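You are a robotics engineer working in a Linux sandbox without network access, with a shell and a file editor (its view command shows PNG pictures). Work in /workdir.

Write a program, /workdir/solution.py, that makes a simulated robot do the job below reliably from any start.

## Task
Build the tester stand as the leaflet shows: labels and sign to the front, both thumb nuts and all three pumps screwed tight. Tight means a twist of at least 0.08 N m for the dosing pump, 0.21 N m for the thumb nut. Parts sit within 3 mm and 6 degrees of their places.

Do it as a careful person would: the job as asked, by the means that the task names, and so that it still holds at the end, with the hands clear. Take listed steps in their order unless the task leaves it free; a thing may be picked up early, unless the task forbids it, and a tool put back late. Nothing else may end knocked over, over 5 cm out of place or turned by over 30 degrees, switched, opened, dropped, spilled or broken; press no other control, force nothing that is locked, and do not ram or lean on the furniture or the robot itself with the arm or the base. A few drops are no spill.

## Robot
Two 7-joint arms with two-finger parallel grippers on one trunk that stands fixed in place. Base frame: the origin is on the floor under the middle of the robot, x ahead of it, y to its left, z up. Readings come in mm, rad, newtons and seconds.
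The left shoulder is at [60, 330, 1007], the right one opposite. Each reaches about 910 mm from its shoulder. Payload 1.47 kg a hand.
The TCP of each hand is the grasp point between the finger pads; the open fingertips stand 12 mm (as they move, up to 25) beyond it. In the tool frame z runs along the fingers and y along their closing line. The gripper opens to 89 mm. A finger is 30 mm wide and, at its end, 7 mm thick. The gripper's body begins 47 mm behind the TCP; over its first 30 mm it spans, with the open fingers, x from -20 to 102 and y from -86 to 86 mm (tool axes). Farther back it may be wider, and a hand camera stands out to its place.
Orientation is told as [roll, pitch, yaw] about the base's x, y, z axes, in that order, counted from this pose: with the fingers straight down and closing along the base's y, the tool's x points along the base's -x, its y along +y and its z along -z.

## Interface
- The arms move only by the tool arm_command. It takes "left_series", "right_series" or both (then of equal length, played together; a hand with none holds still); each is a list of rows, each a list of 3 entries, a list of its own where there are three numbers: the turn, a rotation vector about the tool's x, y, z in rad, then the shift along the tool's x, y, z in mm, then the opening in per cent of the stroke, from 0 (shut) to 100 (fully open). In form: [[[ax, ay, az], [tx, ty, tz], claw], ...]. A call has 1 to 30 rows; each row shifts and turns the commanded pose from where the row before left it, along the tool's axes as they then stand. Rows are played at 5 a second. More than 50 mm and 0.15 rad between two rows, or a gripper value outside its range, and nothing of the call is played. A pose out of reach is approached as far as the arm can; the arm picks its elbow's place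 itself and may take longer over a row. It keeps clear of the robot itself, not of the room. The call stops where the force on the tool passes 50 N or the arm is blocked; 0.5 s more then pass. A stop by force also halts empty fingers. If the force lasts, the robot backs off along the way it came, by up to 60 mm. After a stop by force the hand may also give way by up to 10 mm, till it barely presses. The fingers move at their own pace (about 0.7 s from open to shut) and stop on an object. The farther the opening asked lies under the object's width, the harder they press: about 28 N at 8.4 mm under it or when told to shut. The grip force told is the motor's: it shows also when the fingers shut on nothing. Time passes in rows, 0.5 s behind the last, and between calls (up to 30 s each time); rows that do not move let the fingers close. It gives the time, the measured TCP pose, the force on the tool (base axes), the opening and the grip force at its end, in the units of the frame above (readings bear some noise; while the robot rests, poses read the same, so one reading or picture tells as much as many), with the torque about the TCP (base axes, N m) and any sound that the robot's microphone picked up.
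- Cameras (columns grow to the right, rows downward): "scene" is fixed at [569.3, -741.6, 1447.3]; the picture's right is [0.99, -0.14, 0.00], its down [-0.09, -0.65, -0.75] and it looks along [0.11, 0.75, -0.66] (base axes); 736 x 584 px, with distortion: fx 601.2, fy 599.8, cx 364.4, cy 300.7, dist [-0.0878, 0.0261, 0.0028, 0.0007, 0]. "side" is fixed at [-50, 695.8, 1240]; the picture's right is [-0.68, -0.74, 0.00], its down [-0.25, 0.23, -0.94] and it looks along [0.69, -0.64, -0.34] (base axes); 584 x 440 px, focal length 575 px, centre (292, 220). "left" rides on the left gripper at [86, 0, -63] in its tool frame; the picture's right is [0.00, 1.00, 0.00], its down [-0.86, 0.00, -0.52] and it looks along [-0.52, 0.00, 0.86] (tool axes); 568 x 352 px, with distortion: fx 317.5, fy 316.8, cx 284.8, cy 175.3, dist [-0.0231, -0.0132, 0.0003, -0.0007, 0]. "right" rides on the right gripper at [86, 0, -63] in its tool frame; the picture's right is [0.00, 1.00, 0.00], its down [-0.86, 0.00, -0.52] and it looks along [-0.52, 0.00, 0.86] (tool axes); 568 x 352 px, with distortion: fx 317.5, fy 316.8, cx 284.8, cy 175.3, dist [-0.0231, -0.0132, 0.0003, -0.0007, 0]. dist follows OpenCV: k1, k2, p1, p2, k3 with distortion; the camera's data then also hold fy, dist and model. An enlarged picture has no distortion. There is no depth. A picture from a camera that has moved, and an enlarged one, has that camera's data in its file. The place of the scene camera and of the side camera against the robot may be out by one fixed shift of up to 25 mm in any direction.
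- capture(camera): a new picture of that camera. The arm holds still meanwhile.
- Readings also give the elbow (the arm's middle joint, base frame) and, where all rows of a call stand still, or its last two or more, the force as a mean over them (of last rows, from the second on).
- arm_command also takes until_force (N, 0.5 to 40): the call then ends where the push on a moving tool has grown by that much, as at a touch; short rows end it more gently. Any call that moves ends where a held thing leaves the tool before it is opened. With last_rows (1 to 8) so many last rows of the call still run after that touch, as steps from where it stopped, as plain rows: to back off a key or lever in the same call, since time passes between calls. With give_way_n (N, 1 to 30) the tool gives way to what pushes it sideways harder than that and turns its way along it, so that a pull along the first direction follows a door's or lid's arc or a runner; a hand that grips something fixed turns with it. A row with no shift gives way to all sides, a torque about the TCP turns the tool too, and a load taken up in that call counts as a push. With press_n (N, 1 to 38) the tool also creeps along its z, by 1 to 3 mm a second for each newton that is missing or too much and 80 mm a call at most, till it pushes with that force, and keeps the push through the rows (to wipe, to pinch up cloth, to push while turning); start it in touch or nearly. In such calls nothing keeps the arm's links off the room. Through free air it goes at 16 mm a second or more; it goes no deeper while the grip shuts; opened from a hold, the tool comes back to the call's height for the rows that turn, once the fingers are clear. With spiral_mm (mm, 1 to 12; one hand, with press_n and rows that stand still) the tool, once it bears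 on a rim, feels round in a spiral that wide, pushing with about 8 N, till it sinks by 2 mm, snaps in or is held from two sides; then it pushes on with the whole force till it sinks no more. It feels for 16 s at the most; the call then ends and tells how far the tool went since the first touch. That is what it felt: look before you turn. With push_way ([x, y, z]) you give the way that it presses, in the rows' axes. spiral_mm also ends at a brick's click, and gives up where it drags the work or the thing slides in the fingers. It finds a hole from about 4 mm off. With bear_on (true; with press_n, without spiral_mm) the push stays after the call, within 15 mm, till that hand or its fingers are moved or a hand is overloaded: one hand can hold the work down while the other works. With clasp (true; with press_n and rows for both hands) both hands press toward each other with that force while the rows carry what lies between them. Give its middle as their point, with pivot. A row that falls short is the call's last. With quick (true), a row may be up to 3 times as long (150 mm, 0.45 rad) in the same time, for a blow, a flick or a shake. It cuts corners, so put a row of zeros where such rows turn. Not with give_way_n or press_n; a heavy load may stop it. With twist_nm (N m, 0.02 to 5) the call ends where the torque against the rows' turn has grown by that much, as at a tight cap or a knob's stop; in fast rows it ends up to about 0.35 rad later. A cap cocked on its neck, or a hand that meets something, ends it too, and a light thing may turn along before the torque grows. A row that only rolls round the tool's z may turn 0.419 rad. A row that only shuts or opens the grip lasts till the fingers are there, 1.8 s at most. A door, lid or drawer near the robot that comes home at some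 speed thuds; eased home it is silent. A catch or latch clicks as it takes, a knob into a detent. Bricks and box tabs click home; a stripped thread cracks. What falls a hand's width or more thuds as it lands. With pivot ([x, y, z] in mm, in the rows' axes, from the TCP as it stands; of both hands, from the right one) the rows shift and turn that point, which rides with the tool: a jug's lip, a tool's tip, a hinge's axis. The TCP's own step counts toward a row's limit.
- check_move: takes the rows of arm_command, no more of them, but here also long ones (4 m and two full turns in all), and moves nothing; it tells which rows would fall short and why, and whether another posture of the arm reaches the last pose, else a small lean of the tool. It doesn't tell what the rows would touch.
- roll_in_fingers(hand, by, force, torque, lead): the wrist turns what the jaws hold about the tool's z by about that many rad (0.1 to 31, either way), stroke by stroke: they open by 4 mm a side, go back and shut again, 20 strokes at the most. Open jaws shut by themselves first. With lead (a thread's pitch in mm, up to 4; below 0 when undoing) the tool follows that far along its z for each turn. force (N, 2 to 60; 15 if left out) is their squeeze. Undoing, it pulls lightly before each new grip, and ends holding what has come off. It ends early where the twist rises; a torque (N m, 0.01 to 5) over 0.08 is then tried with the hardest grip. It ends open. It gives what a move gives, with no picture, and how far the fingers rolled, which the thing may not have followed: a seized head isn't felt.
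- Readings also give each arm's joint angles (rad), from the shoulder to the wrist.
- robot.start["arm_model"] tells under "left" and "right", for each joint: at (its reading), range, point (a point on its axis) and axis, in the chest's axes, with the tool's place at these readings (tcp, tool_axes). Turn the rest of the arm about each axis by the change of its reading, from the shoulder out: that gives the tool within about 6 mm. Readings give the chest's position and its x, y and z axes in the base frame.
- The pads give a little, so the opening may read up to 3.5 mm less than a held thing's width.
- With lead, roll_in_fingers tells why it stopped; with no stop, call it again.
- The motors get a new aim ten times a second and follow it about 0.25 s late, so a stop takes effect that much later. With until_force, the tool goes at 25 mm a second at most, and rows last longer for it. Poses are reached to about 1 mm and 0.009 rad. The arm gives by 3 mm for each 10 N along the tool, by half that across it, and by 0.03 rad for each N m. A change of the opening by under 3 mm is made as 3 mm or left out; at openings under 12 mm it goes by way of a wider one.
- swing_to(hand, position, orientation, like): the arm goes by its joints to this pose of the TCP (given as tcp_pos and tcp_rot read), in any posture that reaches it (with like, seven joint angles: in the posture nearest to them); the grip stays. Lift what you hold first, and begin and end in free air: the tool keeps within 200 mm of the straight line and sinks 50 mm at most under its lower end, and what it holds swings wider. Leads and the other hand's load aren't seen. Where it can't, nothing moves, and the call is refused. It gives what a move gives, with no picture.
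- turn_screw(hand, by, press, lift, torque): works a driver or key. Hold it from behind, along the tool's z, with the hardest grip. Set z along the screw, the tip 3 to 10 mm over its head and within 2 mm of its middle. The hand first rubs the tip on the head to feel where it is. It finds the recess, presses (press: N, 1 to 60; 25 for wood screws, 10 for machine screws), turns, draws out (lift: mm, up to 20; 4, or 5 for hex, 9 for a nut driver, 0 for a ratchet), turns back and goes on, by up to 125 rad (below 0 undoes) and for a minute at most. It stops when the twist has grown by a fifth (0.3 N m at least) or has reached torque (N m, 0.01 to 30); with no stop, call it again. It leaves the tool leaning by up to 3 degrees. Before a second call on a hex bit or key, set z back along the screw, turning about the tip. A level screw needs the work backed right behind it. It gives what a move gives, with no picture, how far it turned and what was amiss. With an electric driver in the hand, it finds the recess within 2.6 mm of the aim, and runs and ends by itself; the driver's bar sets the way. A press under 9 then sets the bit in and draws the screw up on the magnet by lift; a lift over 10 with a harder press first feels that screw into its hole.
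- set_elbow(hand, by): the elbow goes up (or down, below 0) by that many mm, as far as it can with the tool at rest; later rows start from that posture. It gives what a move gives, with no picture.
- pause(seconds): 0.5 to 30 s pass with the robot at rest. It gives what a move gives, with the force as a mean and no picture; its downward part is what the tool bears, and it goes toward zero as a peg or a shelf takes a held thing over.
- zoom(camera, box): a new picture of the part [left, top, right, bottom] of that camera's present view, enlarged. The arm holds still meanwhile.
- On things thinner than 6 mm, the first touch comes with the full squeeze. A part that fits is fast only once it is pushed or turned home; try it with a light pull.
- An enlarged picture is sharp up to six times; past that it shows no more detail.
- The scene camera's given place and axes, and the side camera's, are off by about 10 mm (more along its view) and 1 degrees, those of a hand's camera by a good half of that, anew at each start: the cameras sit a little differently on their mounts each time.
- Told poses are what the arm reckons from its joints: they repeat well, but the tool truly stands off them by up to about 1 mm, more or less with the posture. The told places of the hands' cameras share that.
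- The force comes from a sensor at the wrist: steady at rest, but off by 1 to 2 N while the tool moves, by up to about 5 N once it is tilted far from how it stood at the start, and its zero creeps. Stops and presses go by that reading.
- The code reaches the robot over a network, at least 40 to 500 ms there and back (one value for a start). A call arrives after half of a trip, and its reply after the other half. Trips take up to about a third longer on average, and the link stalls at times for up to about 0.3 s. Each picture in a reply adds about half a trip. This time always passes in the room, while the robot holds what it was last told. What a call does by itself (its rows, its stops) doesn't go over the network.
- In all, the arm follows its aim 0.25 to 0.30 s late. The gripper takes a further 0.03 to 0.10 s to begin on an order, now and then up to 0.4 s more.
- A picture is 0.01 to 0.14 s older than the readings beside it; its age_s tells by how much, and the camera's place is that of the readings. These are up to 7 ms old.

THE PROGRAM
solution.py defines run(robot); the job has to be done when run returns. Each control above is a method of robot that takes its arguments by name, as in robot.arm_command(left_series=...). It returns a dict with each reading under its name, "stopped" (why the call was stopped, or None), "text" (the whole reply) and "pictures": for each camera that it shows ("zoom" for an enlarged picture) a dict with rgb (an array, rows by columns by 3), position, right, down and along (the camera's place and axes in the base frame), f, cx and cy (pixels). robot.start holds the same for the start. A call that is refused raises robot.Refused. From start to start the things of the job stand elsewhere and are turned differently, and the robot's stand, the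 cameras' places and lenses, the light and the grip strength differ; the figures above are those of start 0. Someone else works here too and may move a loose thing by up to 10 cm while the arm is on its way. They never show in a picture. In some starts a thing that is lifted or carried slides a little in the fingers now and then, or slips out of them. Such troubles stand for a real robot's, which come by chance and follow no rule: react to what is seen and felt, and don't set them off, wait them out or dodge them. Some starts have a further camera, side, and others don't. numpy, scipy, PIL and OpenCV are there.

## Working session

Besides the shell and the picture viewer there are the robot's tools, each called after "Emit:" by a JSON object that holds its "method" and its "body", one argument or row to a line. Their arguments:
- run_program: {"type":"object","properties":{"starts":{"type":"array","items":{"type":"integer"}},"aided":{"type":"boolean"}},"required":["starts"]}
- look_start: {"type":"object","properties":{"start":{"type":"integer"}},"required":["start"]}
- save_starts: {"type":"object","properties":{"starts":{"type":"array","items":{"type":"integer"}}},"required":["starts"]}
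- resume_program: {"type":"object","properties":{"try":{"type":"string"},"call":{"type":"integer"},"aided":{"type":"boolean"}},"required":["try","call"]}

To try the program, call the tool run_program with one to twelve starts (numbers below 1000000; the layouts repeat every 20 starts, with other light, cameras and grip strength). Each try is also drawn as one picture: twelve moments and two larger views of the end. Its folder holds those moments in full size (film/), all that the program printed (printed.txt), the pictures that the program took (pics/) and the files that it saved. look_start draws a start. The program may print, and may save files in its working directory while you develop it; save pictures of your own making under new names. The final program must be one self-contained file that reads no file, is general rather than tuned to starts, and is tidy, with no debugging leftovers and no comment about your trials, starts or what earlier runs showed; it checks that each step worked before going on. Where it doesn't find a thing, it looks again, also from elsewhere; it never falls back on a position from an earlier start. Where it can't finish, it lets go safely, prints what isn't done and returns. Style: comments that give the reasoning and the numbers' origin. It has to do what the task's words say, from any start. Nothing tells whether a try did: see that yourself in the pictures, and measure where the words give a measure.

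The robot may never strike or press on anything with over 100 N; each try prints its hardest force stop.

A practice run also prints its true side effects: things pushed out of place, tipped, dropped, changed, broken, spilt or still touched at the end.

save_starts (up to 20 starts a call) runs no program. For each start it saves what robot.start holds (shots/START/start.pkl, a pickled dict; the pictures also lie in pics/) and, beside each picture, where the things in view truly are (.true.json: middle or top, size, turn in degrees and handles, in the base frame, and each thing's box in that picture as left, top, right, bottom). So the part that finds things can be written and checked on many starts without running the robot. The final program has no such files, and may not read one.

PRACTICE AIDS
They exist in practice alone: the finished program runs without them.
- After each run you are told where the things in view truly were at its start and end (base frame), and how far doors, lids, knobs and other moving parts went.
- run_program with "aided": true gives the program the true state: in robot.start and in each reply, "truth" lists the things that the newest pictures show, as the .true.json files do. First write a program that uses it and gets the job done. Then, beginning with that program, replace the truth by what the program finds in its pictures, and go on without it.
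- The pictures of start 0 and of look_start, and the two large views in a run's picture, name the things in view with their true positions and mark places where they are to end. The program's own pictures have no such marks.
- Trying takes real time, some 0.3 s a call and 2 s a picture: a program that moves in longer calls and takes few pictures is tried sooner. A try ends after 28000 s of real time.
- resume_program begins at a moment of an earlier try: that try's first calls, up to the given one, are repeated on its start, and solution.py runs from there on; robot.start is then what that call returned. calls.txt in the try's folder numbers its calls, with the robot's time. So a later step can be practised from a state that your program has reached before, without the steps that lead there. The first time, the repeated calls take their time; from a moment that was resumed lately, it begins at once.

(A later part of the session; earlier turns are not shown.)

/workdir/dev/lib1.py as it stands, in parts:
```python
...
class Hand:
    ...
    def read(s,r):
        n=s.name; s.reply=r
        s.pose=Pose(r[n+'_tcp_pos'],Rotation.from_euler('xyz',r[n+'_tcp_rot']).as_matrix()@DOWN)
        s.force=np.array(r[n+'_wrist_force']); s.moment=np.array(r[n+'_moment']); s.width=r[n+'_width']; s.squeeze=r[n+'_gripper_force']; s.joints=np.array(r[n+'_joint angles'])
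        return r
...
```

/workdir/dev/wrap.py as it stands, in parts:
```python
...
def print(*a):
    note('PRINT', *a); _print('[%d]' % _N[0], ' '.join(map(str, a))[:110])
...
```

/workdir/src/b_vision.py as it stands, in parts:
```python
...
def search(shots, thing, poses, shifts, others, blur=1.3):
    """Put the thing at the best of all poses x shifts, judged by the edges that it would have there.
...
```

Emit:
{"method": "run_program", "body": {
  "starts": [0,1,2,3,4,25,26,27,28,29]
}}

```text
start 0: the program ran to its end; ended at 987 s after 483 calls; force stops 0; side effects: ts pump2 is still touched; picture: runs/059_start0/film.png
truly, at the start (base frame, mm): tester bottle middle [586.0, 307.0, 792.0], turned -70.0 degrees; tester bottle middle [567.0, 406.0, 792.0], turned -103.0 degrees; tester bottle middle [568.0, 216.0, 792.0], turned -81.0 degrees; locking plate middle [685.0, 330.0, 758.0], turned -90.0 degrees; drip tray middle [638.0, -281.0, 749.0], turned -87.0 degrees; tester sign middle [770.0, 290.0, 841.0], turned -90.0 degrees; dosing pump middle [748.0, -230.0, 812.0], turned -90.0 degrees; dosing pump middle [748.0, -300.0, 812.0], turned -90.0 degrees; dosing pump middle [748.0, -370.0, 812.0], turned -90.0 degrees; thumb nut middle [558.0, -235.0, 748.0], turned -74.0 degrees; thumb nut middle [586.0, -297.0, 748.0], turned -90.0 degrees
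truly, at the end (base frame, mm): tester bottle middle [586.0, 307.0, 792.0], turned -70.0 degrees; tester bottle middle [567.0, 406.0, 792.0], turned -103.0 degrees; tester bottle middle [710.0, -72.0, 806.0], turned -89.0 degrees; locking plate middle [685.0, 330.0, 758.0], turned -90.0 degrees; drip tray middle [638.0, -281.0, 749.0], turned -87.0 degrees; tester sign middle [770.0, 290.0, 841.0], turned -90.0 degrees; dosing pump middle [748.0, -230.0, 812.0], turned -90.0 degrees; dosing pump middle [748.0, -300.0, 812.0], turned -90.0 degrees; dosing pump middle [707.0, -77.0, 833.0], turned -32.0 degrees; thumb nut middle [558.0, -235.0, 748.0], turned -74.0 degrees; thumb nut middle [586.0, -297.0, 748.0], turned -90.0 degrees; tester stand base middle [700.0, 0.0, 801.0], turned -90.0 degrees; leaflet middle [1039.0, -78.0, 873.0], turned -84.0 degrees
y -72.0 F 0/-2; B 4/-2; A -12/-3; G 2/-3
GAVE UP the fingers met something above the dosing pump
calls 483 shots 47 wall 1027

start 1: the program ran to its end; ended at 1906 s after 915 calls; force stops 0; side effects: none; picture: runs/059_start1/film.png
truly, at the start (base frame, mm): tester bottle middle [608.0, 303.0, 792.0], turned -88.0 degrees; tester bottle middle [572.0, 406.0, 792.0], turned -137.0 degrees; tester bottle middle [577.0, 151.0, 792.0], turned -111.0 degrees; locking plate middle [685.0, 330.0, 758.0], turned -90.0 degrees; drip tray middle [664.0, -268.0, 749.0], turned -91.0 degrees; tester sign middle [770.0, 290.0, 841.0], turned -90.0 degrees; dosing pump middle [748.0, -230.0, 812.0], turned -90.0 degrees; dosing pump middle [748.0, -300.0, 812.0], turned -90.0 degrees; dosing pump middle [748.0, -370.0, 812.0], turned -90.0 degrees; thumb nut middle [583.0, -94.0, 748.0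], turned -74.0 degrees; thumb nut middle [550.0, -201.0, 748.0], turned -91.0 degrees
truly, at the end (base frame, mm): tester bottle middle [608.0, 303.0, 792.0], turned -88.0 degrees; tester bottle middle [572.0, 406.0, 792.0], turned -137.0 degrees; tester bottle middle [710.0, -72.0, 806.0], turned -92.0 degrees; locking plate middle [685.0, 330.0, 758.0], turned -90.0 degrees; drip tray middle [664.0, -268.0, 749.0], turned -91.0 degrees; tester sign middle [770.0, 290.0, 841.0], turned -90.0 degrees; dosing pump middle [748.0, -230.0, 812.0], turned -90.0 degrees; dosing pump middle [748.0, -300.0, 812.0], turned -90.0 degrees; dosing pump middle [703.0, -72.0, 827.0], turned -91.0 degrees; thumb nut middle [583.0, -94.0, 748.0], turned -74.0 degrees; thumb nut middle [550.0, -201.0, 748.0], turned -91.0 degrees; tester stand base middle [700.0, 0.0, 801.0], turned -90.0 degrees; leaflet middle [998.0, 82.0, 873.0], turned -99.0 degrees
y -72.0 B 1/-2; A 2/1; F 2/10; G -23/-6; B 2/-3; F 2/1; A -23/-6; G 2/-3
calls 915 shots 84 wall 1919

start 2: the program ran to its end; ended at 1402 s after 708 calls; force stops 0; side effects: none; picture: runs/059_start2/film.png
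truly, at the start (base frame, mm): tester bottle middle [580.0, 296.0, 792.0], turned -68.0 degrees; tester bottle middle [542.0, 411.0, 792.0], turned -118.0 degrees; tester bottle middle [553.0, 110.0, 792.0], turned -99.0 degrees; locking plate middle [685.0, 330.0, 758.0], turned -90.0 degrees; drip tray middle [615.0, -262.0, 749.0], turned -104.0 degrees; tester sign middle [770.0, 290.0, 841.0], turned -90.0 degrees; dosing pump middle [748.0, -230.0, 812.0], turned -90.0 degrees; dosing pump middle [748.0, -300.0, 812.0], turned -90.0 degrees; dosing pump middle [748.0, -370.0, 812.0], turned -90.0 degrees; thumb nut middle [542.0, -121.0, 748.0], turned -97.0 degrees; thumb nut middle [535.0, -291.0, 748.0], turned -105.0 degrees
truly, at the end (base frame, mm): tester bottle middle [710.0, 72.0, 806.0], turned -92.0 degrees; tester bottle middle [542.0, 411.0, 792.0], turned -118.0 degrees; tester bottle middle [553.0, 110.0, 792.0], turned -99.0 degrees; locking plate middle [685.0, 330.0, 758.0], turned -90.0 degrees; drip tray middle [615.0, -262.0, 749.0], turned -104.0 degrees; tester sign middle [770.0, 290.0, 841.0], turned -90.0 degrees; dosing pump middle [703.0, 72.0, 827.0], turned -90.0 degrees; dosing pump middle [748.0, -300.0, 812.0], turned -90.0 degrees; dosing pump middle [748.0, -370.0, 812.0], turned -90.0 degrees; thumb nut middle [542.0, -121.0, 748.0], turned -97.0 degrees; thumb nut middle [535.0, -291.0, 748.0], turned -105.0 degrees; tester stand base middle [700.0, 0.0, 801.0], turned -90.0 degrees; leaflet middle [1045.0, 23.0, 873.0], turned -100.0 degrees
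y 72.0 F -1/2; B 0/-1; A 1/-1; G 2/-1; A 1/-1; F 2/0; B 1/1; G 1/-0
calls 708 shots 69 wall 1503

start 3: the program ran to its end; ended at 1579 s after 728 calls; force stops 0; side effects: none; picture: runs/059_start3/film.png
truly, at the start (base frame, mm): tester bottle middle [586.0, 312.0, 792.0], turned -93.0 degrees; tester bottle middle [540.0, 410.0, 792.0], turned -113.0 degrees; tester bottle middle [560.0, 209.0, 792.0], turned -81.0 degrees; locking plate middle [685.0, 330.0, 758.0], turned -90.0 degrees; drip tray middle [611.0, -264.0, 749.0], turned -87.0 degrees; tester sign middle [770.0, 290.0, 841.0], turned -90.0 degrees; dosing pump middle [748.0, -230.0, 812.0], turned -90.0 degrees; dosing pump middle [748.0, -300.0, 812.0], turned -90.0 degrees; dosing pump middle [748.0, -370.0, 812.0], turned -90.0 degrees; thumb nut middle [548.0, -218.0, 748.0], turned -116.0 degrees; thumb nut middle [543.0, -270.0, 748.0], turned -105.0 degrees; tester stand base middle [700.0, 0.0, 801.0], turned -90.0 degrees
truly, at the end (base frame, mm): tester bottle middle [710.0, 72.0, 806.0], turned -92.0 degrees; tester bottle middle [540.0, 410.0, 792.0], turned -113.0 degrees; tester bottle middle [560.0, 209.0, 792.0], turned -81.0 degrees; locking plate middle [685.0, 330.0, 758.0], turned -90.0 degrees; drip tray middle [611.0, -264.0, 749.0], turned -87.0 degrees; tester sign middle [770.0, 290.0, 841.0], turned -90.0 degrees; dosing pump middle [703.0, 72.0, 827.0], turned -90.0 degrees; dosing pump middle [748.0, -300.0, 812.0], turned -90.0 degrees; dosing pump middle [748.0, -370.0, 812.0], turned -90.0 degrees; thumb nut middle [548.0, -218.0, 748.0], turned -116.0 degrees; thumb nut middle [543.0, -270.0, 748.0], turned -105.0 degrees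; tester stand base middle [700.0, 0.0, 801.0], turned -90.0 degrees; leaflet middle [988.0, 24.0, 873.0], turned -86.0 degrees
y 72.0 G -0/-0; B 1/-2; A -1/0; F 3/-5; F 2/-2; B -0/-1; G 0/1; A 1/-1
calls 728 shots 71 wall 1645

start 4: the program ran to its end; ended at 660 s after 309 calls; force stops 0; side effects: ts pump1 is still touched; picture: runs/059_start4/film.png
truly, at the start (base frame, mm): tester bottle middle [574.0, 296.0, 792.0], turned -74.0 degrees; tester bottle middle [609.0, 414.0, 792.0], turned -105.0 degrees; tester bottle middle [559.0, 200.0, 792.0], turned -104.0 degrees; locking plate middle [685.0, 330.0, 758.0], turned -90.0 degrees; drip tray middle [651.0, -296.0, 749.0], turned -89.0 degrees; tester sign middle [770.0, 290.0, 841.0], turned -90.0 degrees; dosing pump middle [748.0, -230.0, 812.0], turned -90.0 degrees; dosing pump middle [748.0, -300.0, 812.0], turned -90.0 degrees; dosing pump middle [748.0, -370.0, 812.0], turned -90.0 degrees; thumb nut middle [549.0, -212.0, 748.0], turned -61.0 degrees; thumb nut middle [577.0, -282.0, 748.0], turned -76.0 degrees
truly, at the end (base frame, mm): tester bottle middle [574.0, 296.0, 792.0], turned -74.0 degrees; tester bottle middle [711.0, 0.0, 806.0], turned -90.0 degrees; tester bottle middle [559.0, 200.0, 792.0], turned -104.0 degrees; locking plate middle [685.0, 330.0, 758.0], turned -90.0 degrees; drip tray middle [651.0, -296.0, 749.0], turned -89.0 degrees; tester sign middle [770.0, 290.0, 841.0], turned -90.0 degrees; dosing pump middle [748.0, -230.0, 812.0], turned -90.0 degrees; dosing pump middle [707.0, -4.0, 833.0], turned -41.0 degrees; dosing pump middle [748.0, -370.0, 812.0], turned -90.0 degrees; thumb nut middle [549.0, -212.0, 748.0], turned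 -61.0 degrees; thumb nut middle [577.0, -282.0, 748.0], turned -76.0 degrees; tester stand base middle [700.0, 0.0, 801.0], turned -90.0 degrees; leaflet middle [957.0, 123.0, 873.0], turned -83.0 degrees
y 0.0 G 1/-1; F -5/-4
GAVE UP the fingers met something above the dosing pump
calls 309 shots 51 wall 700

start 25: the program ran to its end; ended at 1742 s after 822 calls; force stops 0; side effects: ts pump2 is still touched; picture: runs/059_start25/film.png
truly, at the start (base frame, mm): tester bottle middle [570.0, 307.0, 792.0], turned -83.0 degrees; tester bottle middle [571.0, 402.0, 792.0], turned -112.0 degrees; tester bottle middle [555.0, 99.0, 792.0], turned -59.0 degrees; locking plate middle [685.0, 330.0, 758.0], turned -90.0 degrees; drip tray middle [677.0, -270.0, 749.0], turned -96.0 degrees; tester sign middle [770.0, 290.0, 841.0], turned -90.0 degrees; dosing pump middle [748.0, -230.0, 812.0], turned -90.0 degrees; dosing pump middle [748.0, -300.0, 812.0], turned -90.0 degrees; dosing pump middle [748.0, -370.0, 812.0], turned -90.0 degrees; thumb nut middle [541.0, -251.0, 748.0], turned -67.0 degrees; thumb nut middle [594.0, -183.0, 748.0], turned -85.0 degrees
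truly, at the end (base frame, mm): tester bottle middle [570.0, 307.0, 792.0], turned -83.0 degrees; tester bottle middle [571.0, 402.0, 792.0], turned -112.0 degrees; tester bottle middle [710.0, -72.0, 806.0], turned -89.0 degrees; locking plate middle [685.0, 330.0, 758.0], turned -90.0 degrees; drip tray middle [677.0, -270.0, 749.0], turned -96.0 degrees; tester sign middle [770.0, 290.0, 841.0], turned -90.0 degrees; dosing pump middle [748.0, -230.0, 812.0], turned -90.0 degrees; dosing pump middle [748.0, -300.0, 812.0], turned -90.0 degrees; dosing pump middle [706.0, -76.0, 833.0], turned -37.0 degrees; thumb nut middle [541.0, -251.0, 748.0], turned -67.0 degrees; thumb nut middle [594.0, -183.0, 748.0], turned -85.0 degrees; tester stand base middle [700.0, 0.0, 801.0], turned -90.0 degrees; leaflet middle [1023.0, -12.0, 873.0], turned -74.0 degrees
y -72.0 B 1/-2; F 3/-2; A -21/-5; G 3/-3; A -22/-6; F -1/-3; B -1/-4
GAVE UP the fingers met something above the dosing pump
calls 822 shots 72 wall 1772

start 26: the program ran to its end; ended at 1523 s after 732 calls; force stops 0; side effects: none; picture: runs/059_start26/film.png
truly, at the start (base frame, mm): tester bottle middle [546.0, 298.0, 792.0], turned -83.0 degrees; tester bottle middle [557.0, 398.0, 792.0], turned -137.0 degrees; tester bottle middle [613.0, 252.0, 792.0], turned -84.0 degrees; locking plate middle [685.0, 330.0, 758.0], turned -90.0 degrees; drip tray middle [639.0, -278.0, 749.0], turned -70.0 degrees; tester sign middle [770.0, 290.0, 841.0], turned -90.0 degrees; dosing pump middle [748.0, -230.0, 812.0], turned -90.0 degrees; dosing pump middle [748.0, -300.0, 812.0], turned -90.0 degrees; dosing pump middle [748.0, -370.0, 812.0], turned -90.0 degrees; thumb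 nut middle [555.0, -186.0, 748.0], turned -60.0 degrees; thumb nut middle [533.0, -315.0, 748.0], turned -65.0 degrees; tester stand base middle [700.0, 0.0, 801.0], turned -90.0 degrees
truly, at the end (base frame, mm): tester bottle middle [710.0, 72.0, 806.0], turned -91.0 degrees; tester bottle middle [557.0, 398.0, 792.0], turned -137.0 degrees; tester bottle middle [613.0, 252.0, 792.0], turned -84.0 degrees; locking plate middle [685.0, 330.0, 758.0], turned -90.0 degrees; drip tray middle [639.0, -278.0, 749.0], turned -70.0 degrees; tester sign middle [770.0, 290.0, 841.0], turned -90.0 degrees; dosing pump middle [703.0, 72.0, 827.0], turned -91.0 degrees; dosing pump middle [748.0, -300.0, 812.0], turned -90.0 degrees; dosing pump middle [748.0, -370.0, 812.0], turned -90.0 degrees; thumb nut middle [555.0, -186.0, 748.0], turned -60.0 degrees; thumb nut middle [533.0, -315.0, 748.0], turned -65.0 degrees; tester stand base middle [700.0, 0.0, 801.0], turned -90.0 degrees; leaflet middle [1022.0, 68.0, 873.0], turned -74.0 degrees
y 72.0 B 3/-6; G 2/-0; F 1/0; A 2/-2; B 2/-2; G 2/-6; F 3/-0; A 1/-1
calls 732 shots 72 wall 1628

start 27: the program ran to its end; ended at 1624 s after 736 calls; force stops 0; side effects: none; picture: runs/059_start27/film.png
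truly, at the start (base frame, mm): tester bottle middle [594.0, 295.0, 792.0], turned -61.0 degrees; tester bottle middle [575.0, 397.0, 792.0], turned -75.0 degrees; tester bottle middle [591.0, 191.0, 792.0], turned -93.0 degrees; locking plate middle [685.0, 330.0, 758.0], turned -90.0 degrees; drip tray middle [677.0, -334.0, 749.0], turned -94.0 degrees; tester sign middle [770.0, 290.0, 841.0], turned -90.0 degrees; dosing pump middle [748.0, -230.0, 812.0], turned -90.0 degrees; dosing pump middle [748.0, -300.0, 812.0], turned -90.0 degrees; dosing pump middle [748.0, -370.0, 812.0], turned -90.0 degrees; thumb nut middle [558.0, -221.0, 748.0], turned -102.0 degrees; thumb nut middle [585.0, -284.0, 748.0], turned -68.0 degrees; tester stand base middle [700.0, 0.0, 801.0], turned -90.0 degrees
truly, at the end (base frame, mm): tester bottle middle [710.0, 72.0, 806.0], turned -92.0 degrees; tester bottle middle [575.0, 397.0, 792.0], turned -75.0 degrees; tester bottle middle [591.0, 191.0, 792.0], turned -93.0 degrees; locking plate middle [685.0, 330.0, 758.0], turned -90.0 degrees; drip tray middle [677.0, -334.0, 749.0], turned -94.0 degrees; tester sign middle [770.0, 290.0, 841.0], turned -90.0 degrees; dosing pump middle [703.0, 72.0, 827.0], turned -89.0 degrees; dosing pump middle [748.0, -300.0, 812.0], turned -90.0 degrees; dosing pump middle [748.0, -370.0, 812.0], turned -90.0 degrees; thumb nut middle [558.0, -221.0, 748.0], turned -102.0 degrees; thumb nut middle [585.0, -284.0, 748.0], turned -68.0 degrees; tester stand base middle [700.0, 0.0, 801.0], turned -90.0 degrees; leaflet middle [969.0, -76.0, 873.0], turned -82.0 degrees
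y 72.0 F -0/-3; G -1/-1; A 2/-2; B -0/1; A -0/2; G 1/-3; F 1/2; B 1/-0
calls 736 shots 70 wall 1694

start 28: the program ran to its end; ended at 2259 s after 987 calls; force stops 0; side effects: none; picture: runs/059_start28/film.png
truly, at the start (base frame, mm): tester bottle middle [568.0, 293.0, 792.0], turned -95.0 degrees; tester bottle middle [571.0, 422.0, 792.0], turned -112.0 degrees; tester bottle middle [606.0, 198.0, 792.0], turned -80.0 degrees; locking plate middle [685.0, 330.0, 758.0], turned -90.0 degrees; drip tray middle [634.0, -264.0, 749.0], turned -99.0 degrees; tester sign middle [770.0, 290.0, 841.0], turned -90.0 degrees; dosing pump middle [748.0, -230.0, 812.0], turned -90.0 degrees; dosing pump middle [748.0, -300.0, 812.0], turned -90.0 degrees; dosing pump middle [748.0, -370.0, 812.0], turned -90.0 degrees; thumb nut middle [536.0, -256.0, 748.0], turned -116.0 degrees; thumb nut middle [565.0, -336.0, 748.0], turned -87.0 degrees; tester stand base middle [700.0, 0.0, 801.0], turned -90.0 degrees
truly, at the end (base frame, mm): tester bottle middle [568.0, 293.0, 792.0], turned -95.0 degrees; tester bottle middle [710.0, 0.0, 806.0], turned -91.0 degrees; tester bottle middle [606.0, 198.0, 792.0], turned -80.0 degrees; locking plate middle [685.0, 330.0, 758.0], turned -90.0 degrees; drip tray middle [634.0, -264.0, 749.0], turned -99.0 degrees; tester sign middle [770.0, 290.0, 841.0], turned -90.0 degrees; dosing pump middle [748.0, -230.0, 812.0], turned -90.0 degrees; dosing pump middle [703.0, 0.0, 827.0], turned -88.0 degrees; dosing pump middle [748.0, -370.0, 812.0], turned -90.0 degrees; thumb nut middle [536.0, -256.0, 748.0], turned -116.0 degrees; thumb nut middle [565.0, -336.0, 748.0], turned -87.0 degrees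; tester stand base middle [700.0, 0.0, 801.0], turned -90.0 degrees; leaflet middle [979.0, -114.0, 873.0], turned -88.0 degrees
y 0.0 G 1/-2; A 1/2; F -22/-2; B 2/0; B -23/-1; A 0/-2; F -23/-2; G 2/2
calls 987 shots 145 wall 2245

start 29: the program ran to its end; ended at 1460 s after 732 calls; force stops 0; side effects: none; picture: runs/059_start29/film.png
truly, at the start (base frame, mm): tester bottle middle [562.0, 318.0, 792.0], turned -97.0 degrees; tester bottle middle [563.0, 417.0, 792.0], turned -112.0 degrees; tester bottle middle [568.0, 149.0, 792.0], turned -98.0 degrees; locking plate middle [685.0, 330.0, 758.0], turned -90.0 degrees; drip tray middle [668.0, -313.0, 749.0], turned -89.0 degrees; tester sign middle [770.0, 290.0, 841.0], turned -90.0 degrees; dosing pump middle [748.0, -230.0, 812.0], turned -90.0 degrees; dosing pump middle [748.0, -300.0, 812.0], turned -90.0 degrees; dosing pump middle [748.0, -370.0, 812.0], turned -90.0 degrees; thumb nut middle [563.0, -177.0, 748.0], turned -124.0 degrees; thumb nut middle [554.0, -309.0, 748.0], turned -112.0 degrees
truly, at the end (base frame, mm): tester bottle middle [710.0, 72.0, 806.0], turned -92.0 degrees; tester bottle middle [563.0, 417.0, 792.0], turned -112.0 degrees; tester bottle middle [568.0, 149.0, 792.0], turned -98.0 degrees; locking plate middle [685.0, 330.0, 758.0], turned -90.0 degrees; drip tray middle [668.0, -313.0, 749.0], turned -89.0 degrees; tester sign middle [770.0, 290.0, 841.0], turned -90.0 degrees; dosing pump middle [703.0, 72.0, 827.0], turned -90.0 degrees; dosing pump middle [748.0, -300.0, 812.0], turned -90.0 degrees; dosing pump middle [748.0, -370.0, 812.0], turned -90.0 degrees; thumb nut middle [563.0, -177.0, 748.0], turned -124.0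 degrees; thumb nut middle [554.0, -309.0, 748.0], turned -112.0 degrees; tester stand base middle [700.0, 0.0, 801.0], turned -90.0 degrees; leaflet middle [1032.0, 5.0, 873.0], turned -91.0 degrees
y 72.0 G 2/12; B 1/-2; F 2/1; A 1/-2; A 2/-3; B -1/-2; F 3/-2; G 2/-1
calls 732 shots 71 wall 1567
```

```bash
cd /workdir && cat > /tmp/last.py <<'EOF'
import re,sys
for run in sys.argv[1:]:
    L=open(f'/workdir/runs/{run}/trace.txt').read().split('\n')
    last=None; rec=None; seq=[]
    for i,l in enumerate(L):
        m=re.search(r'^(\d+) .*arm_ (\w) n=(\d+) (\{.*\})? .*yaw ([-\d.]+), tilt ([\d.]+)\) F\[(.*?)\] M\[(.*?)\] w=([\d.]+)',l)
        if m and m[4] and 'twist_nm' in m[4]:
            if '# stroke' in ''.join(L[i-12:i]) and not seq or True: pass
            seq.append('|%s%.0f:%.2f'%('*' if 'STOP' in l else '',float(m[5]),float(m[8].split()[2])))
        elif m and m[3]=='2' and seq and 'twist_nm' in ''.join(L[i-10:i]) and '# stroke' not in ''.join(L[max(j for j in range(i) if 'twist_nm' in L[j]):i]): seq.append('%.0f:%.2f'%(float(m[5]),float(m[8].split()[2])))
        if '# nozzle' in l:
            y=float(l.split()[2])
            if rec: print(run[:3],run[9:],'%5.0f'%(y-last),rec); rec=None
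            last=y; seq=[]
        if 'TIGHT dosing' in l: rec=l.split()[5]+' '+' '.join(seq)
EOF
python3 /tmp/last.py 053_start130 053_start127 053_start122 053_start126 059_start1 059_start29 | sort -k3 -n | cut -c1-200
```

```text
053 127   -17 734 |168:0.00 |147:0.02 |127:0.02 |*-175:-0.10 -178:0.02 -180:0.14 178:0.13 176:0.17 174:0.22
053 130   -17 734 |168:0.01 |148:0.03 |128:0.01 |*-168:-0.05 -170:0.02 -172:0.13 -174:0.13 -176:0.13 -179:0.13 179:0.14 177:0.34 175:0.41
053 127   -16 738 |-7:0.02 |-7:-0.02 |-7:0.00 |*0:-0.15 -1:0.02 -3:0.14 -6:0.12 -8:0.40 -10:0.36
053 130   -16 730 |166:0.02 |147:0.02 |126:0.03 |*-168:-0.13 -170:0.01 -172:0.12 -174:0.14 -176:0.14 -179:0.14 179:0.20 177:0.42
059 1    -6 729 |37:0.02 |37:0.03 |36:0.01 |36:0.02 |*-169:-0.11 -171:0.01 -173:0.14 -176:0.13 -178:0.26 -180:0.24
059 1    -6 730 |36:0.01 |37:0.02 |36:0.02 |37:0.02 |*-166:-0.11 -168:0.03 -170:0.12 -172:0.13 -174:0.13 -177:0.15 -179:0.27 179:0.22
059 29    -4 724 |-7:-0.01 |-7:0.01 |-7:0.01 |*17:-0.14 15:0.00 12:0.12 10:0.13 8:0.14 6:0.36
053 126    -3 726 |167:0.03 |147:0.03 |127:0.03 |*-165:-0.02 -167:0.02 -169:0.16 -171:0.15 -174:0.16 -175:0.34 -178:0.33
053 130    -3 726 |-6:0.02 |-7:0.03 |-7:0.02 |*12:-0.13 10:0.01 8:0.15 6:0.14 4:0.41 2:0.40
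059 1    -3 719 |*-166:-0.02 -168:0.00 -170:-0.01 -172:0.00 -175:0.00 -177:0.00 -179:0.00 178:0.00 176:0.01 |36:0.01 |37:0.01 |36:0.01 |36:0.05 |*-154:-0.11 -156:0.02 -158:0.13 -161:0.12 -163:0.13 -16
059 1    -3 724 |37:0.00 |36:0.01 |37:0.02 |36:0.01 |*-165:-0.13 -166:0.01 -168:0.12 -171:0.12 -173:0.14 -175:0.36
053 122    -2 721 |166:0.01 |145:0.01 |125:0.01 |*-165:-0.14 -167:0.00 -169:0.13 -171:0.12 -174:0.14 -175:0.34
053 122    -2 722 |-7:0.03 |-7:0.04 |-7:0.04 |*15:-0.10 13:0.03 11:0.16 8:0.16 6:0.24 4:0.35
053 126    -2 718 |167:0.03 |147:0.04 |127:0.04 |*-156:-0.11 -158:0.04 -161:0.15 -163:0.16 -165:0.16 -167:0.26 -169:0.30
053 127    -2 715 |169:0.01 |148:0.03 |129:0.02 |*-155:-0.12 -157:0.01 -159:0.16 -162:0.15 -164:0.12 -166:0.35
053 127    -2 723 |-7:0.01 |-7:0.02 |-7:0.03 |*19:-0.12 17:0.02 15:0.14 13:0.16 10:0.14 8:0.14 6:0.41
053 130    -2 714 |166:0.01 |146:0.01 |125:0.02 |*-156:-0.13 -158:0.02 -160:0.12 -162:0.13 -165:0.14 -167:0.14
053 130    -2 723 |168:0.02 |148:0.03 |128:0.02 |*-169:-0.13 -171:0.03 -173:0.17 -175:0.40
059 1    -2 715 |*-165:0.01 -167:0.01 -169:0.00 -172:0.02 -174:0.01 -176:0.00 -179:0.01 179:0.00 177:0.01 |36:0.02 |37:0.01 |37:0.01 |37:0.05 |*-158:-0.13 -160:0.02 -162:0.15 -164:0.13 -166:0.32
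059 29    -2 715 |*-166:-0.01 -168:0.01 -170:0.01 -172:0.01 -175:0.01 -177:0.01 -180:0.01 178:0.01 176:0.00 |-7:0.02 |-7:0.00 |-7:0.02 |*24:-0.10 22:0.00 20:0.12 18:0.12 16:0.15 14:0.35
059 29    -2 717 |*-168:-0.02 -170:0.00 -172:0.00 -175:0.00 -177:0.00 -179:-0.01 178:0.00 176:0.00 174:0.00 |-7:0.00 |-7:0.00 |-7:0.01 |*21:-0.12 18:0.01 16:0.13 14:0.12 12:0.29 10:0.33
059 29    -2 725 |-6:0.01 |-7:0.01 |-7:0.01 |*17:-0.12 15:0.00 13:0.13 11:0.12 8:0.11 6:0.14 4:0.36 2:0.32
059 29    -2 727 |59:0.01 |-6:0.01 |-7:0.01 |-7:0.02 |*15:-0.11 13:0.01 11:0.14 8:0.12 6:0.21 4:0.34
053 122    -1 717 |168:-0.02 |148:0.01 |127:0.02 |*-154:-0.12 -156:0.01 -158:0.12 -160:0.12 -162:0.12 -165:0.13 -167:0.25 -169:0.31
053 126    -1 724 |-7:0.01 |-7:-0.01 |-7:0.00 |*14:-0.10 12:0.00 10:0.12 8:0.12 6:0.19 4:0.30
053 127    -1 723 |37:0.03 |36:0.03 |36:0.00 |36:0.01 |*-165:-0.11 -167:0.04 -169:0.15 -171:0.16 -174:0.16
059 29    -1 724 |-7:0.01 |-7:0.01 |-7:0.00 |*20:-0.05 18:0.00 16:0.11 14:0.14 12:0.14 9:0.12 7:0.36 5:0.34
059 1     1 717 |59:0.02 |37:0.02 |37:0.02 |37:0.02 |37:0.03 |*-161:-0.15 -163:0.00 -165:0.15 -167:0.15
059 1     1 720 |37:0.01 |37:0.02 |36:0.02 |36:0.03 |*-163:-0.13 -165:0.01 -168:0.15 -170:0.15
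059 29     1 725 |59:0.02 |-6:0.01 |-7:0.01 |-7:0.01 |*17:-0.11 15:0.01 13:0.13 10:0.12 8:0.14 6:0.32 4:0.36
059 1    10 712 |58:0.01 |36:0.01 |37:0.01 |37:0.01 |37:0.08 |*-150:-0.10 -152:0.01 -154:0.11 -156:0.14 -158:0.14 -160:0.34 -163:0.32
059 29    12 707 |-7:0.01 |-7:0.01 |-7:0.02 |*31:-0.13 29:0.00 27:0.13 25:0.14 23:0.24
```

```bash
cd /workdir && n=$(grep -n "RESULT G" runs/059_start4/trace.txt | head -1 | cut -d: -f1); sed -n "$n,\$p" runs/059_start4/trace.txt | grep -v "# arc\|# align\|# refine" | sed -E 's/ q\[[^]]*\]//; s/ t=[0-9.]*//; s/arm_ //; s/stopped in row/row/; s/the force on the tool changed.*/touch/; s/M\[ *[-0-9.]+ +[-0-9.]+ +([-0-9.]+) *\]/Mz \1/; s/\{[^}]*press[^}]*\}/P/; s/\{[^}]*until[^}]*\}/U/' | grep -v "capt\|n=30  \|n=2[0-9]  " | head -72 | cut -c1-130
```

```text
   # RESULT G 1 1.0 -0.7
122 r n=17  (707.8, -0.1, 945.5; yaw -171.8, tilt 6.8) F[0.1 0.4 0.1] Mz 0. w=43.2
124 r n=2  (706.8, -2.4, 921.2; yaw -171.9, tilt 5.2) F[-0.3  0.6 -0.1] Mz 0. w=43.2
125 r n=13 U (707.6, -0.5, 876.0; yaw -171.8, tilt 3.5) F[-0.3  0.6  0.1] Mz 0. w=43.2
126 r n=1  (707.7, -0.3, 876.4; yaw -171.8, tilt 3.3) F[-0.2  0.5  0.7] Mz 0.01 w=30.8
127 r n=17 P (707.6, -1.0, 878.0; yaw -3.1, tilt 3.3) F[0.1 0.7 2.4] Mz 0.01 w=30.4
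128 r n=1  (707.5, -1.1, 876.7; yaw -3.1, tilt 3.3) F[-0.4  0.6  0.2] Mz 0.01 w=42.8
129 r n=4  (706.8, -2.8, 927.6; yaw -3.2, tilt 5.3) F[-0.3  0.6  0. ] Mz 0.01 w=42.8
132 r n=2  (706.4, -1.5, 920.5; yaw 176.9, tilt 5.4) F[-0.3  0.3 -0.2] Mz 0. w=42.8
133 r n=13 U (708.6, -1.3, 876.0; yaw 176.9, tilt 3.2) F[-0.5  0.6  0.2] Mz 0. w=42.8
134 r n=1  (708.5, -1.3, 876.1; yaw 176.9, tilt 3.2) F[-0.1  0.9  0.2] Mz 0. w=30.4
135 r n=18 P (708.2, -2.1, 877.2; yaw -3.3, tilt 3.3) F[-0.6  0.1  0.5] Mz 0.01 w=30.4
136 r n=1  (708.6, -1.0, 877.5; yaw -3.3, tilt 3.3) F[-0.6  0.5  0.3] Mz -0.01 w=42.4
137 r n=4  (707.3, -3.4, 927.7; yaw -2.9, tilt 5.6) F[-0.3  0.4  0.6] Mz -0.01 w=42.4
140 r n=2  (706.9, -1.1, 921.5; yaw 177.1, tilt 5.6) F[-0.1  0.5  0.2] Mz 0. w=42.4
141 r n=13 U (708.1, -1.0, 875.8; yaw 176.5, tilt 2.9) F[-0.3  0.4  0.3] Mz 0. w=42.4
142 r n=1  (707.9, -1.1, 875.4; yaw 176.5, tilt 2.9) F[-0.3  0.6  0.3] Mz 0.01 w=30.4
143 r n=18 P (706.5, -1.5, 877.7; yaw -2.9, tilt 2.8) F[-0.6  0.2  2.9] Mz 0.02 w=30.4
144 r n=1  (708.0, -0.9, 876.7; yaw -2.8, tilt 2.9) F[-0.1  0.5  0.1] Mz 0.01 w=42.4
145 r n=4  (706.6, -2.7, 927.4; yaw -2.6, tilt 5.6) F[-0.1  0.4  0.3] Mz 0. w=42.4
148 r n=2  (706.6, -1.7, 921.1; yaw 177.5, tilt 5.1) F[-0.1  0.9  0.2] Mz -0.01 w=42.4
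149 r n=13 U (708.4, -1.2, 876.6; yaw 178.0, tilt 3.6) F[-0.3  0.5  0. ] Mz 0.01 w=42.4
150 r n=1  (708.4, -1.1, 876.4; yaw 178.0, tilt 3.3) F[-0.4  0.6  0. ] Mz 0.02 w=30.4
151 r n=18 P (707.3, -1.8, 878.6; yaw -3.3, tilt 3.1) F[-0.7 -0.4  1. ] Mz 0.03 w=30.4
152 r n=1  (708.5, -1.3, 878.4; yaw -3.2, tilt 3.5) F[-0.4  0.3  0.3] Mz 0.01 w=43.6
153 r n=4  (706.9, -3.2, 928.2; yaw -3.2, tilt 5.5) F[-0.2  0.6  0.2] Mz 0.01 w=43.6
156 r n=2  (707.0, -1.8, 920.4; yaw 176.2, tilt 5.2) F[-0.2  0.5  0.2] Mz 0.01 w=43.6
157 r n=13 U (707.6, -1.0, 876.9; yaw 176.7, tilt 3.4) F[-0.7  0.6 -0.1] Mz 0.01 w=43.6
158 r n=1  (707.6, -1.0, 877.1; yaw 176.7, tilt 3.5) F[-0.3  0.8  0.5] Mz 0.01 w=30.4
159 r n=8 P (707.3, -1.3, 878.1; yaw -111.6, tilt 3.4) F[1.  0.  2.6] Mz 0. w=30.4
160 r n=1  (707.3, -1.2, 877.0; yaw -111.6, tilt 3.3) F[-0.2  0.8  0. ] Mz 0.01 w=42.4
161 r n=4  (704.8, -0.5, 926.6; yaw -111.7, tilt 5.1) F[-0.1  0.5  0.2] Mz 0.01 w=42.4
   # nozzle 68.6 0.87
166 r n=2  (707.0, -2.0, 921.2; yaw -104.2, tilt 5.4) F[-0.3  0.5  0.4] Mz 0. w=42.8
167 r n=13 U (708.8, -1.4, 875.3; yaw -103.6, tilt 3.2) F[-0.1  0.4  0.2] Mz 0.01 w=42.8
168 r n=1  (708.8, -1.3, 875.3; yaw -103.6, tilt 3.2) F[0.1 0.4 0.3] Mz 0.01 w=30.8
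169 r n=2 U (707.6, -2.1, 879.8; yaw -103.6, tilt 3.3) F[0.  0.3 1.1] Mz 0.02 w=30.8
170 r n=8  (707.1, -1.6, 878.8; yaw -170.5, tilt 3.8) F[-0.1  0.5 -0.1] Mz 0.01 w=30.8
171 r n=2 U (709.2, -2.5, 875.4; yaw -170.5, tilt 3.5) F[-0.4 -0.1 -1.6] Mz 0.02 w=30.4
172 r n=1  (709.3, -1.4, 876.5; yaw -170.5, tilt 3.5) F[-0.1  0.2  0.2] Mz 0. w=43.2
173 r n=5  (708.5, -3.3, 945.7; yaw -170.4, tilt 6.8) F[-0.1  0.5  0.1] Mz 0.01 w=43.2
174 r n=17  (697.7, -38.0, 972.6; yaw 74.6, tilt 14.0) F[-0.2  0.4  0.1] Mz 0. w=88.8
   # nozzle -5.8 0.88
176 r n=16  (708.4, -0.9, 946.1; yaw -177.6, tilt 7.0) F[-0.1  0.8  0.1] Mz -0.01 w=42.8
178 r n=2  (707.0, -1.7, 920.5; yaw -178.4, tilt 5.2) F[-0.2  0.3  0.3] Mz 0.01 w=42.8
179 r n=13 U (707.9, -1.9, 876.8; yaw -177.9, tilt 3.7) F[0.  0.4 0.3] Mz 0.01 w=42.8
180 r n=1  (707.9, -1.8, 876.7; yaw -177.9, tilt 3.7) F[-0.1  0.7  0.4] Mz 0.01 w=30.8
181 r n=2 U (707.6, -2.0, 879.9; yaw -177.9, tilt 3.7) F[-0.1  0.7 -1.4] Mz 0. w=30.8
182 r n=2  (707.9, -2.0, 879.7; yaw -171.3, tilt 3.1) F[-1.2  1.5 -1.7] Mz -0.27 w=30.4
183 r n=2 U (707.7, -2.0, 878.8; yaw -171.3, tilt 3.4) F[-0.6  1.4  2.1] Mz -0.26 w=30.4
184 r n=1  (707.8, -2.0, 877.6; yaw -170.6, tilt 3.4) F[-0.3  0.5  0.1] Mz 0.01 w=43.6
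185 r n=5  (706.8, -3.1, 947.8; yaw -170.6, tilt 6.6) F[-0.2  0.7  0.1] Mz 0.01 w=43.6
186 r n=17  (698.0, -38.2, 971.9; yaw 74.8, tilt 14.1) F[-0.2  0.8  0.1] Mz 0. w=88.4
   # nozzle -3.4 0.92
188 r n=16  (708.6, -0.9, 946.0; yaw -175.6, tilt 7.1) F[-0.1  0.7 -0.1] Mz 0. w=42.8
190 r n=2  (706.4, -1.8, 921.2; yaw -175.8, tilt 4.9) F[0.4 0.4 0.4] Mz 0. w=42.8
191 r n=13 U (708.3, -1.5, 875.5; yaw -175.3, tilt 3.5) F[-0.2  0.4  0.4] Mz 0. w=42.8
192 r n=1  (708.2, -1.4, 875.6; yaw -175.3, tilt 3.5) F[-0.2  0.7  0.5] Mz 0. w=30.4
193 r n=2 U (708.1, -1.4, 878.7; yaw -175.3, tilt 3.5) F[-0.1  0.3 -1.5] Mz 0. w=30.4
194 r n=2  (707.4, -1.7, 879.0; yaw -171.4, tilt 3.6) F[-1.1  0.5 -1.7] Mz -0.29 w=30.4
195 r n=2 U (708.1, -1.3, 877.4; yaw -171.3, tilt 3.5) F[-1.   0.1  1.6] Mz -0.24 w=30.4
196 r n=1  (708.2, -1.5, 876.0; yaw -170.7, tilt 3.6) F[-0.3  0.5  0.1] Mz 0. w=43.6
197 r n=5  (707.8, -3.2, 945.9; yaw -170.7, tilt 6.4) F[0.1 0.6 0. ] Mz 0.01 w=43.6
198 r n=17  (697.5, -38.1, 972.6; yaw 75.1, tilt 13.9) F[ 0.   0.2 -0.2] Mz 0. w=88.8
   # nozzle -4.7 0.89
200 r n=16  (707.8, -0.3, 946.9; yaw -176.8, tilt 7.1) F[0.  0.3 0.4] Mz 0. w=43.2
202 r n=2  (707.4, -2.0, 921.0; yaw -177.0, tilt 5.4) F[-0.2  0.3  0.3] Mz -0.01 w=43.2
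203 r n=13 U (707.2, -1.9, 876.4; yaw -177.1, tilt 3.5) F[0.  0.6 0.3] Mz 0.01 w=43.2
204 r n=1  (707.4, -1.7, 876.8; yaw -177.1, tilt 3.1) F[0.  0.7 0.7] Mz 0.01 w=30.8
205 r n=2 U (706.9, -1.6, 879.0; yaw -177.1, tilt 3.4) F[-0.4  0.7 -1.5] Mz -0.01 w=30.8
206 r n=2  (707.3, -2.0, 880.5; yaw -171.4, tilt 3.0) F[-0.4  0.8 -0.4] Mz -0.19 w=30.4
207 r n=2 U (706.7, -2.1, 877.1; yaw -171.3, tilt 3.7) F[0.2 0.8 1.7] Mz -0.22 w=30.4
```

```bash
cd /workdir; ls; ls dev src; wc -l src/*; cat dev/final.sh dev/b.sh
```

```text
dev
pics
runs
shots
solution.py
src
start0
dev:
T
a1.py
b.sh
c1.py
cal.py
com2.py
com3.py
common.py
e1.py
e10.py
e11.py
e12.py
e13.py
e14.py
e15.py
e16.py
e17.py
e18.py
e2.py
e3.py
e4.py
e5.py
e6.py
e7.py
e8.py
e9.py
ed.py
final.sh
g1.py
g10.py
g2.py
g3.py
g4.py
g5.py
g6.py
g7.py
g8.py
g9.py
h1.py
kin.py
l1.py
l2.py
lib0.py
lib1.py
mk.sh
models0.py
mont.py
mounts0.pkl
mounts1.pkl
mounts2.pkl
old
pl.py
res.py
s1.py
s2.py
s3.py
s4.py
showlog.py
st.pkl
t1.py
util.py
v0.py
v1.py
v2.py
wrap.py
x1.py
x2.py
x20.py
x21.py
x3.py
x4.py
x5.py
x6.py

src:
a_geom.py
b_vision.py
c_parts.py
d_arm.py
e_find.py
f_scene.py
g_job.py
    98 src/a_geom.py
   391 src/b_vision.py
   288 src/c_parts.py
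   209 src/d_arm.py
   308 src/e_find.py
   277 src/f_scene.py
   552 src/g_job.py
  2123 total
#!/bin/bash
cd /workdir; cat src/*.py | grep -vP '^\s*note\(' > solution.py; python3 -c "import solution" && wc -l solution.py; grep -n "note(" solution.py
#!/bin/bash
cd /workdir; cat src/*.py dev/wrap.py "$@" > solution.py; python3 -c "import solution" && wc -l solution.py
```

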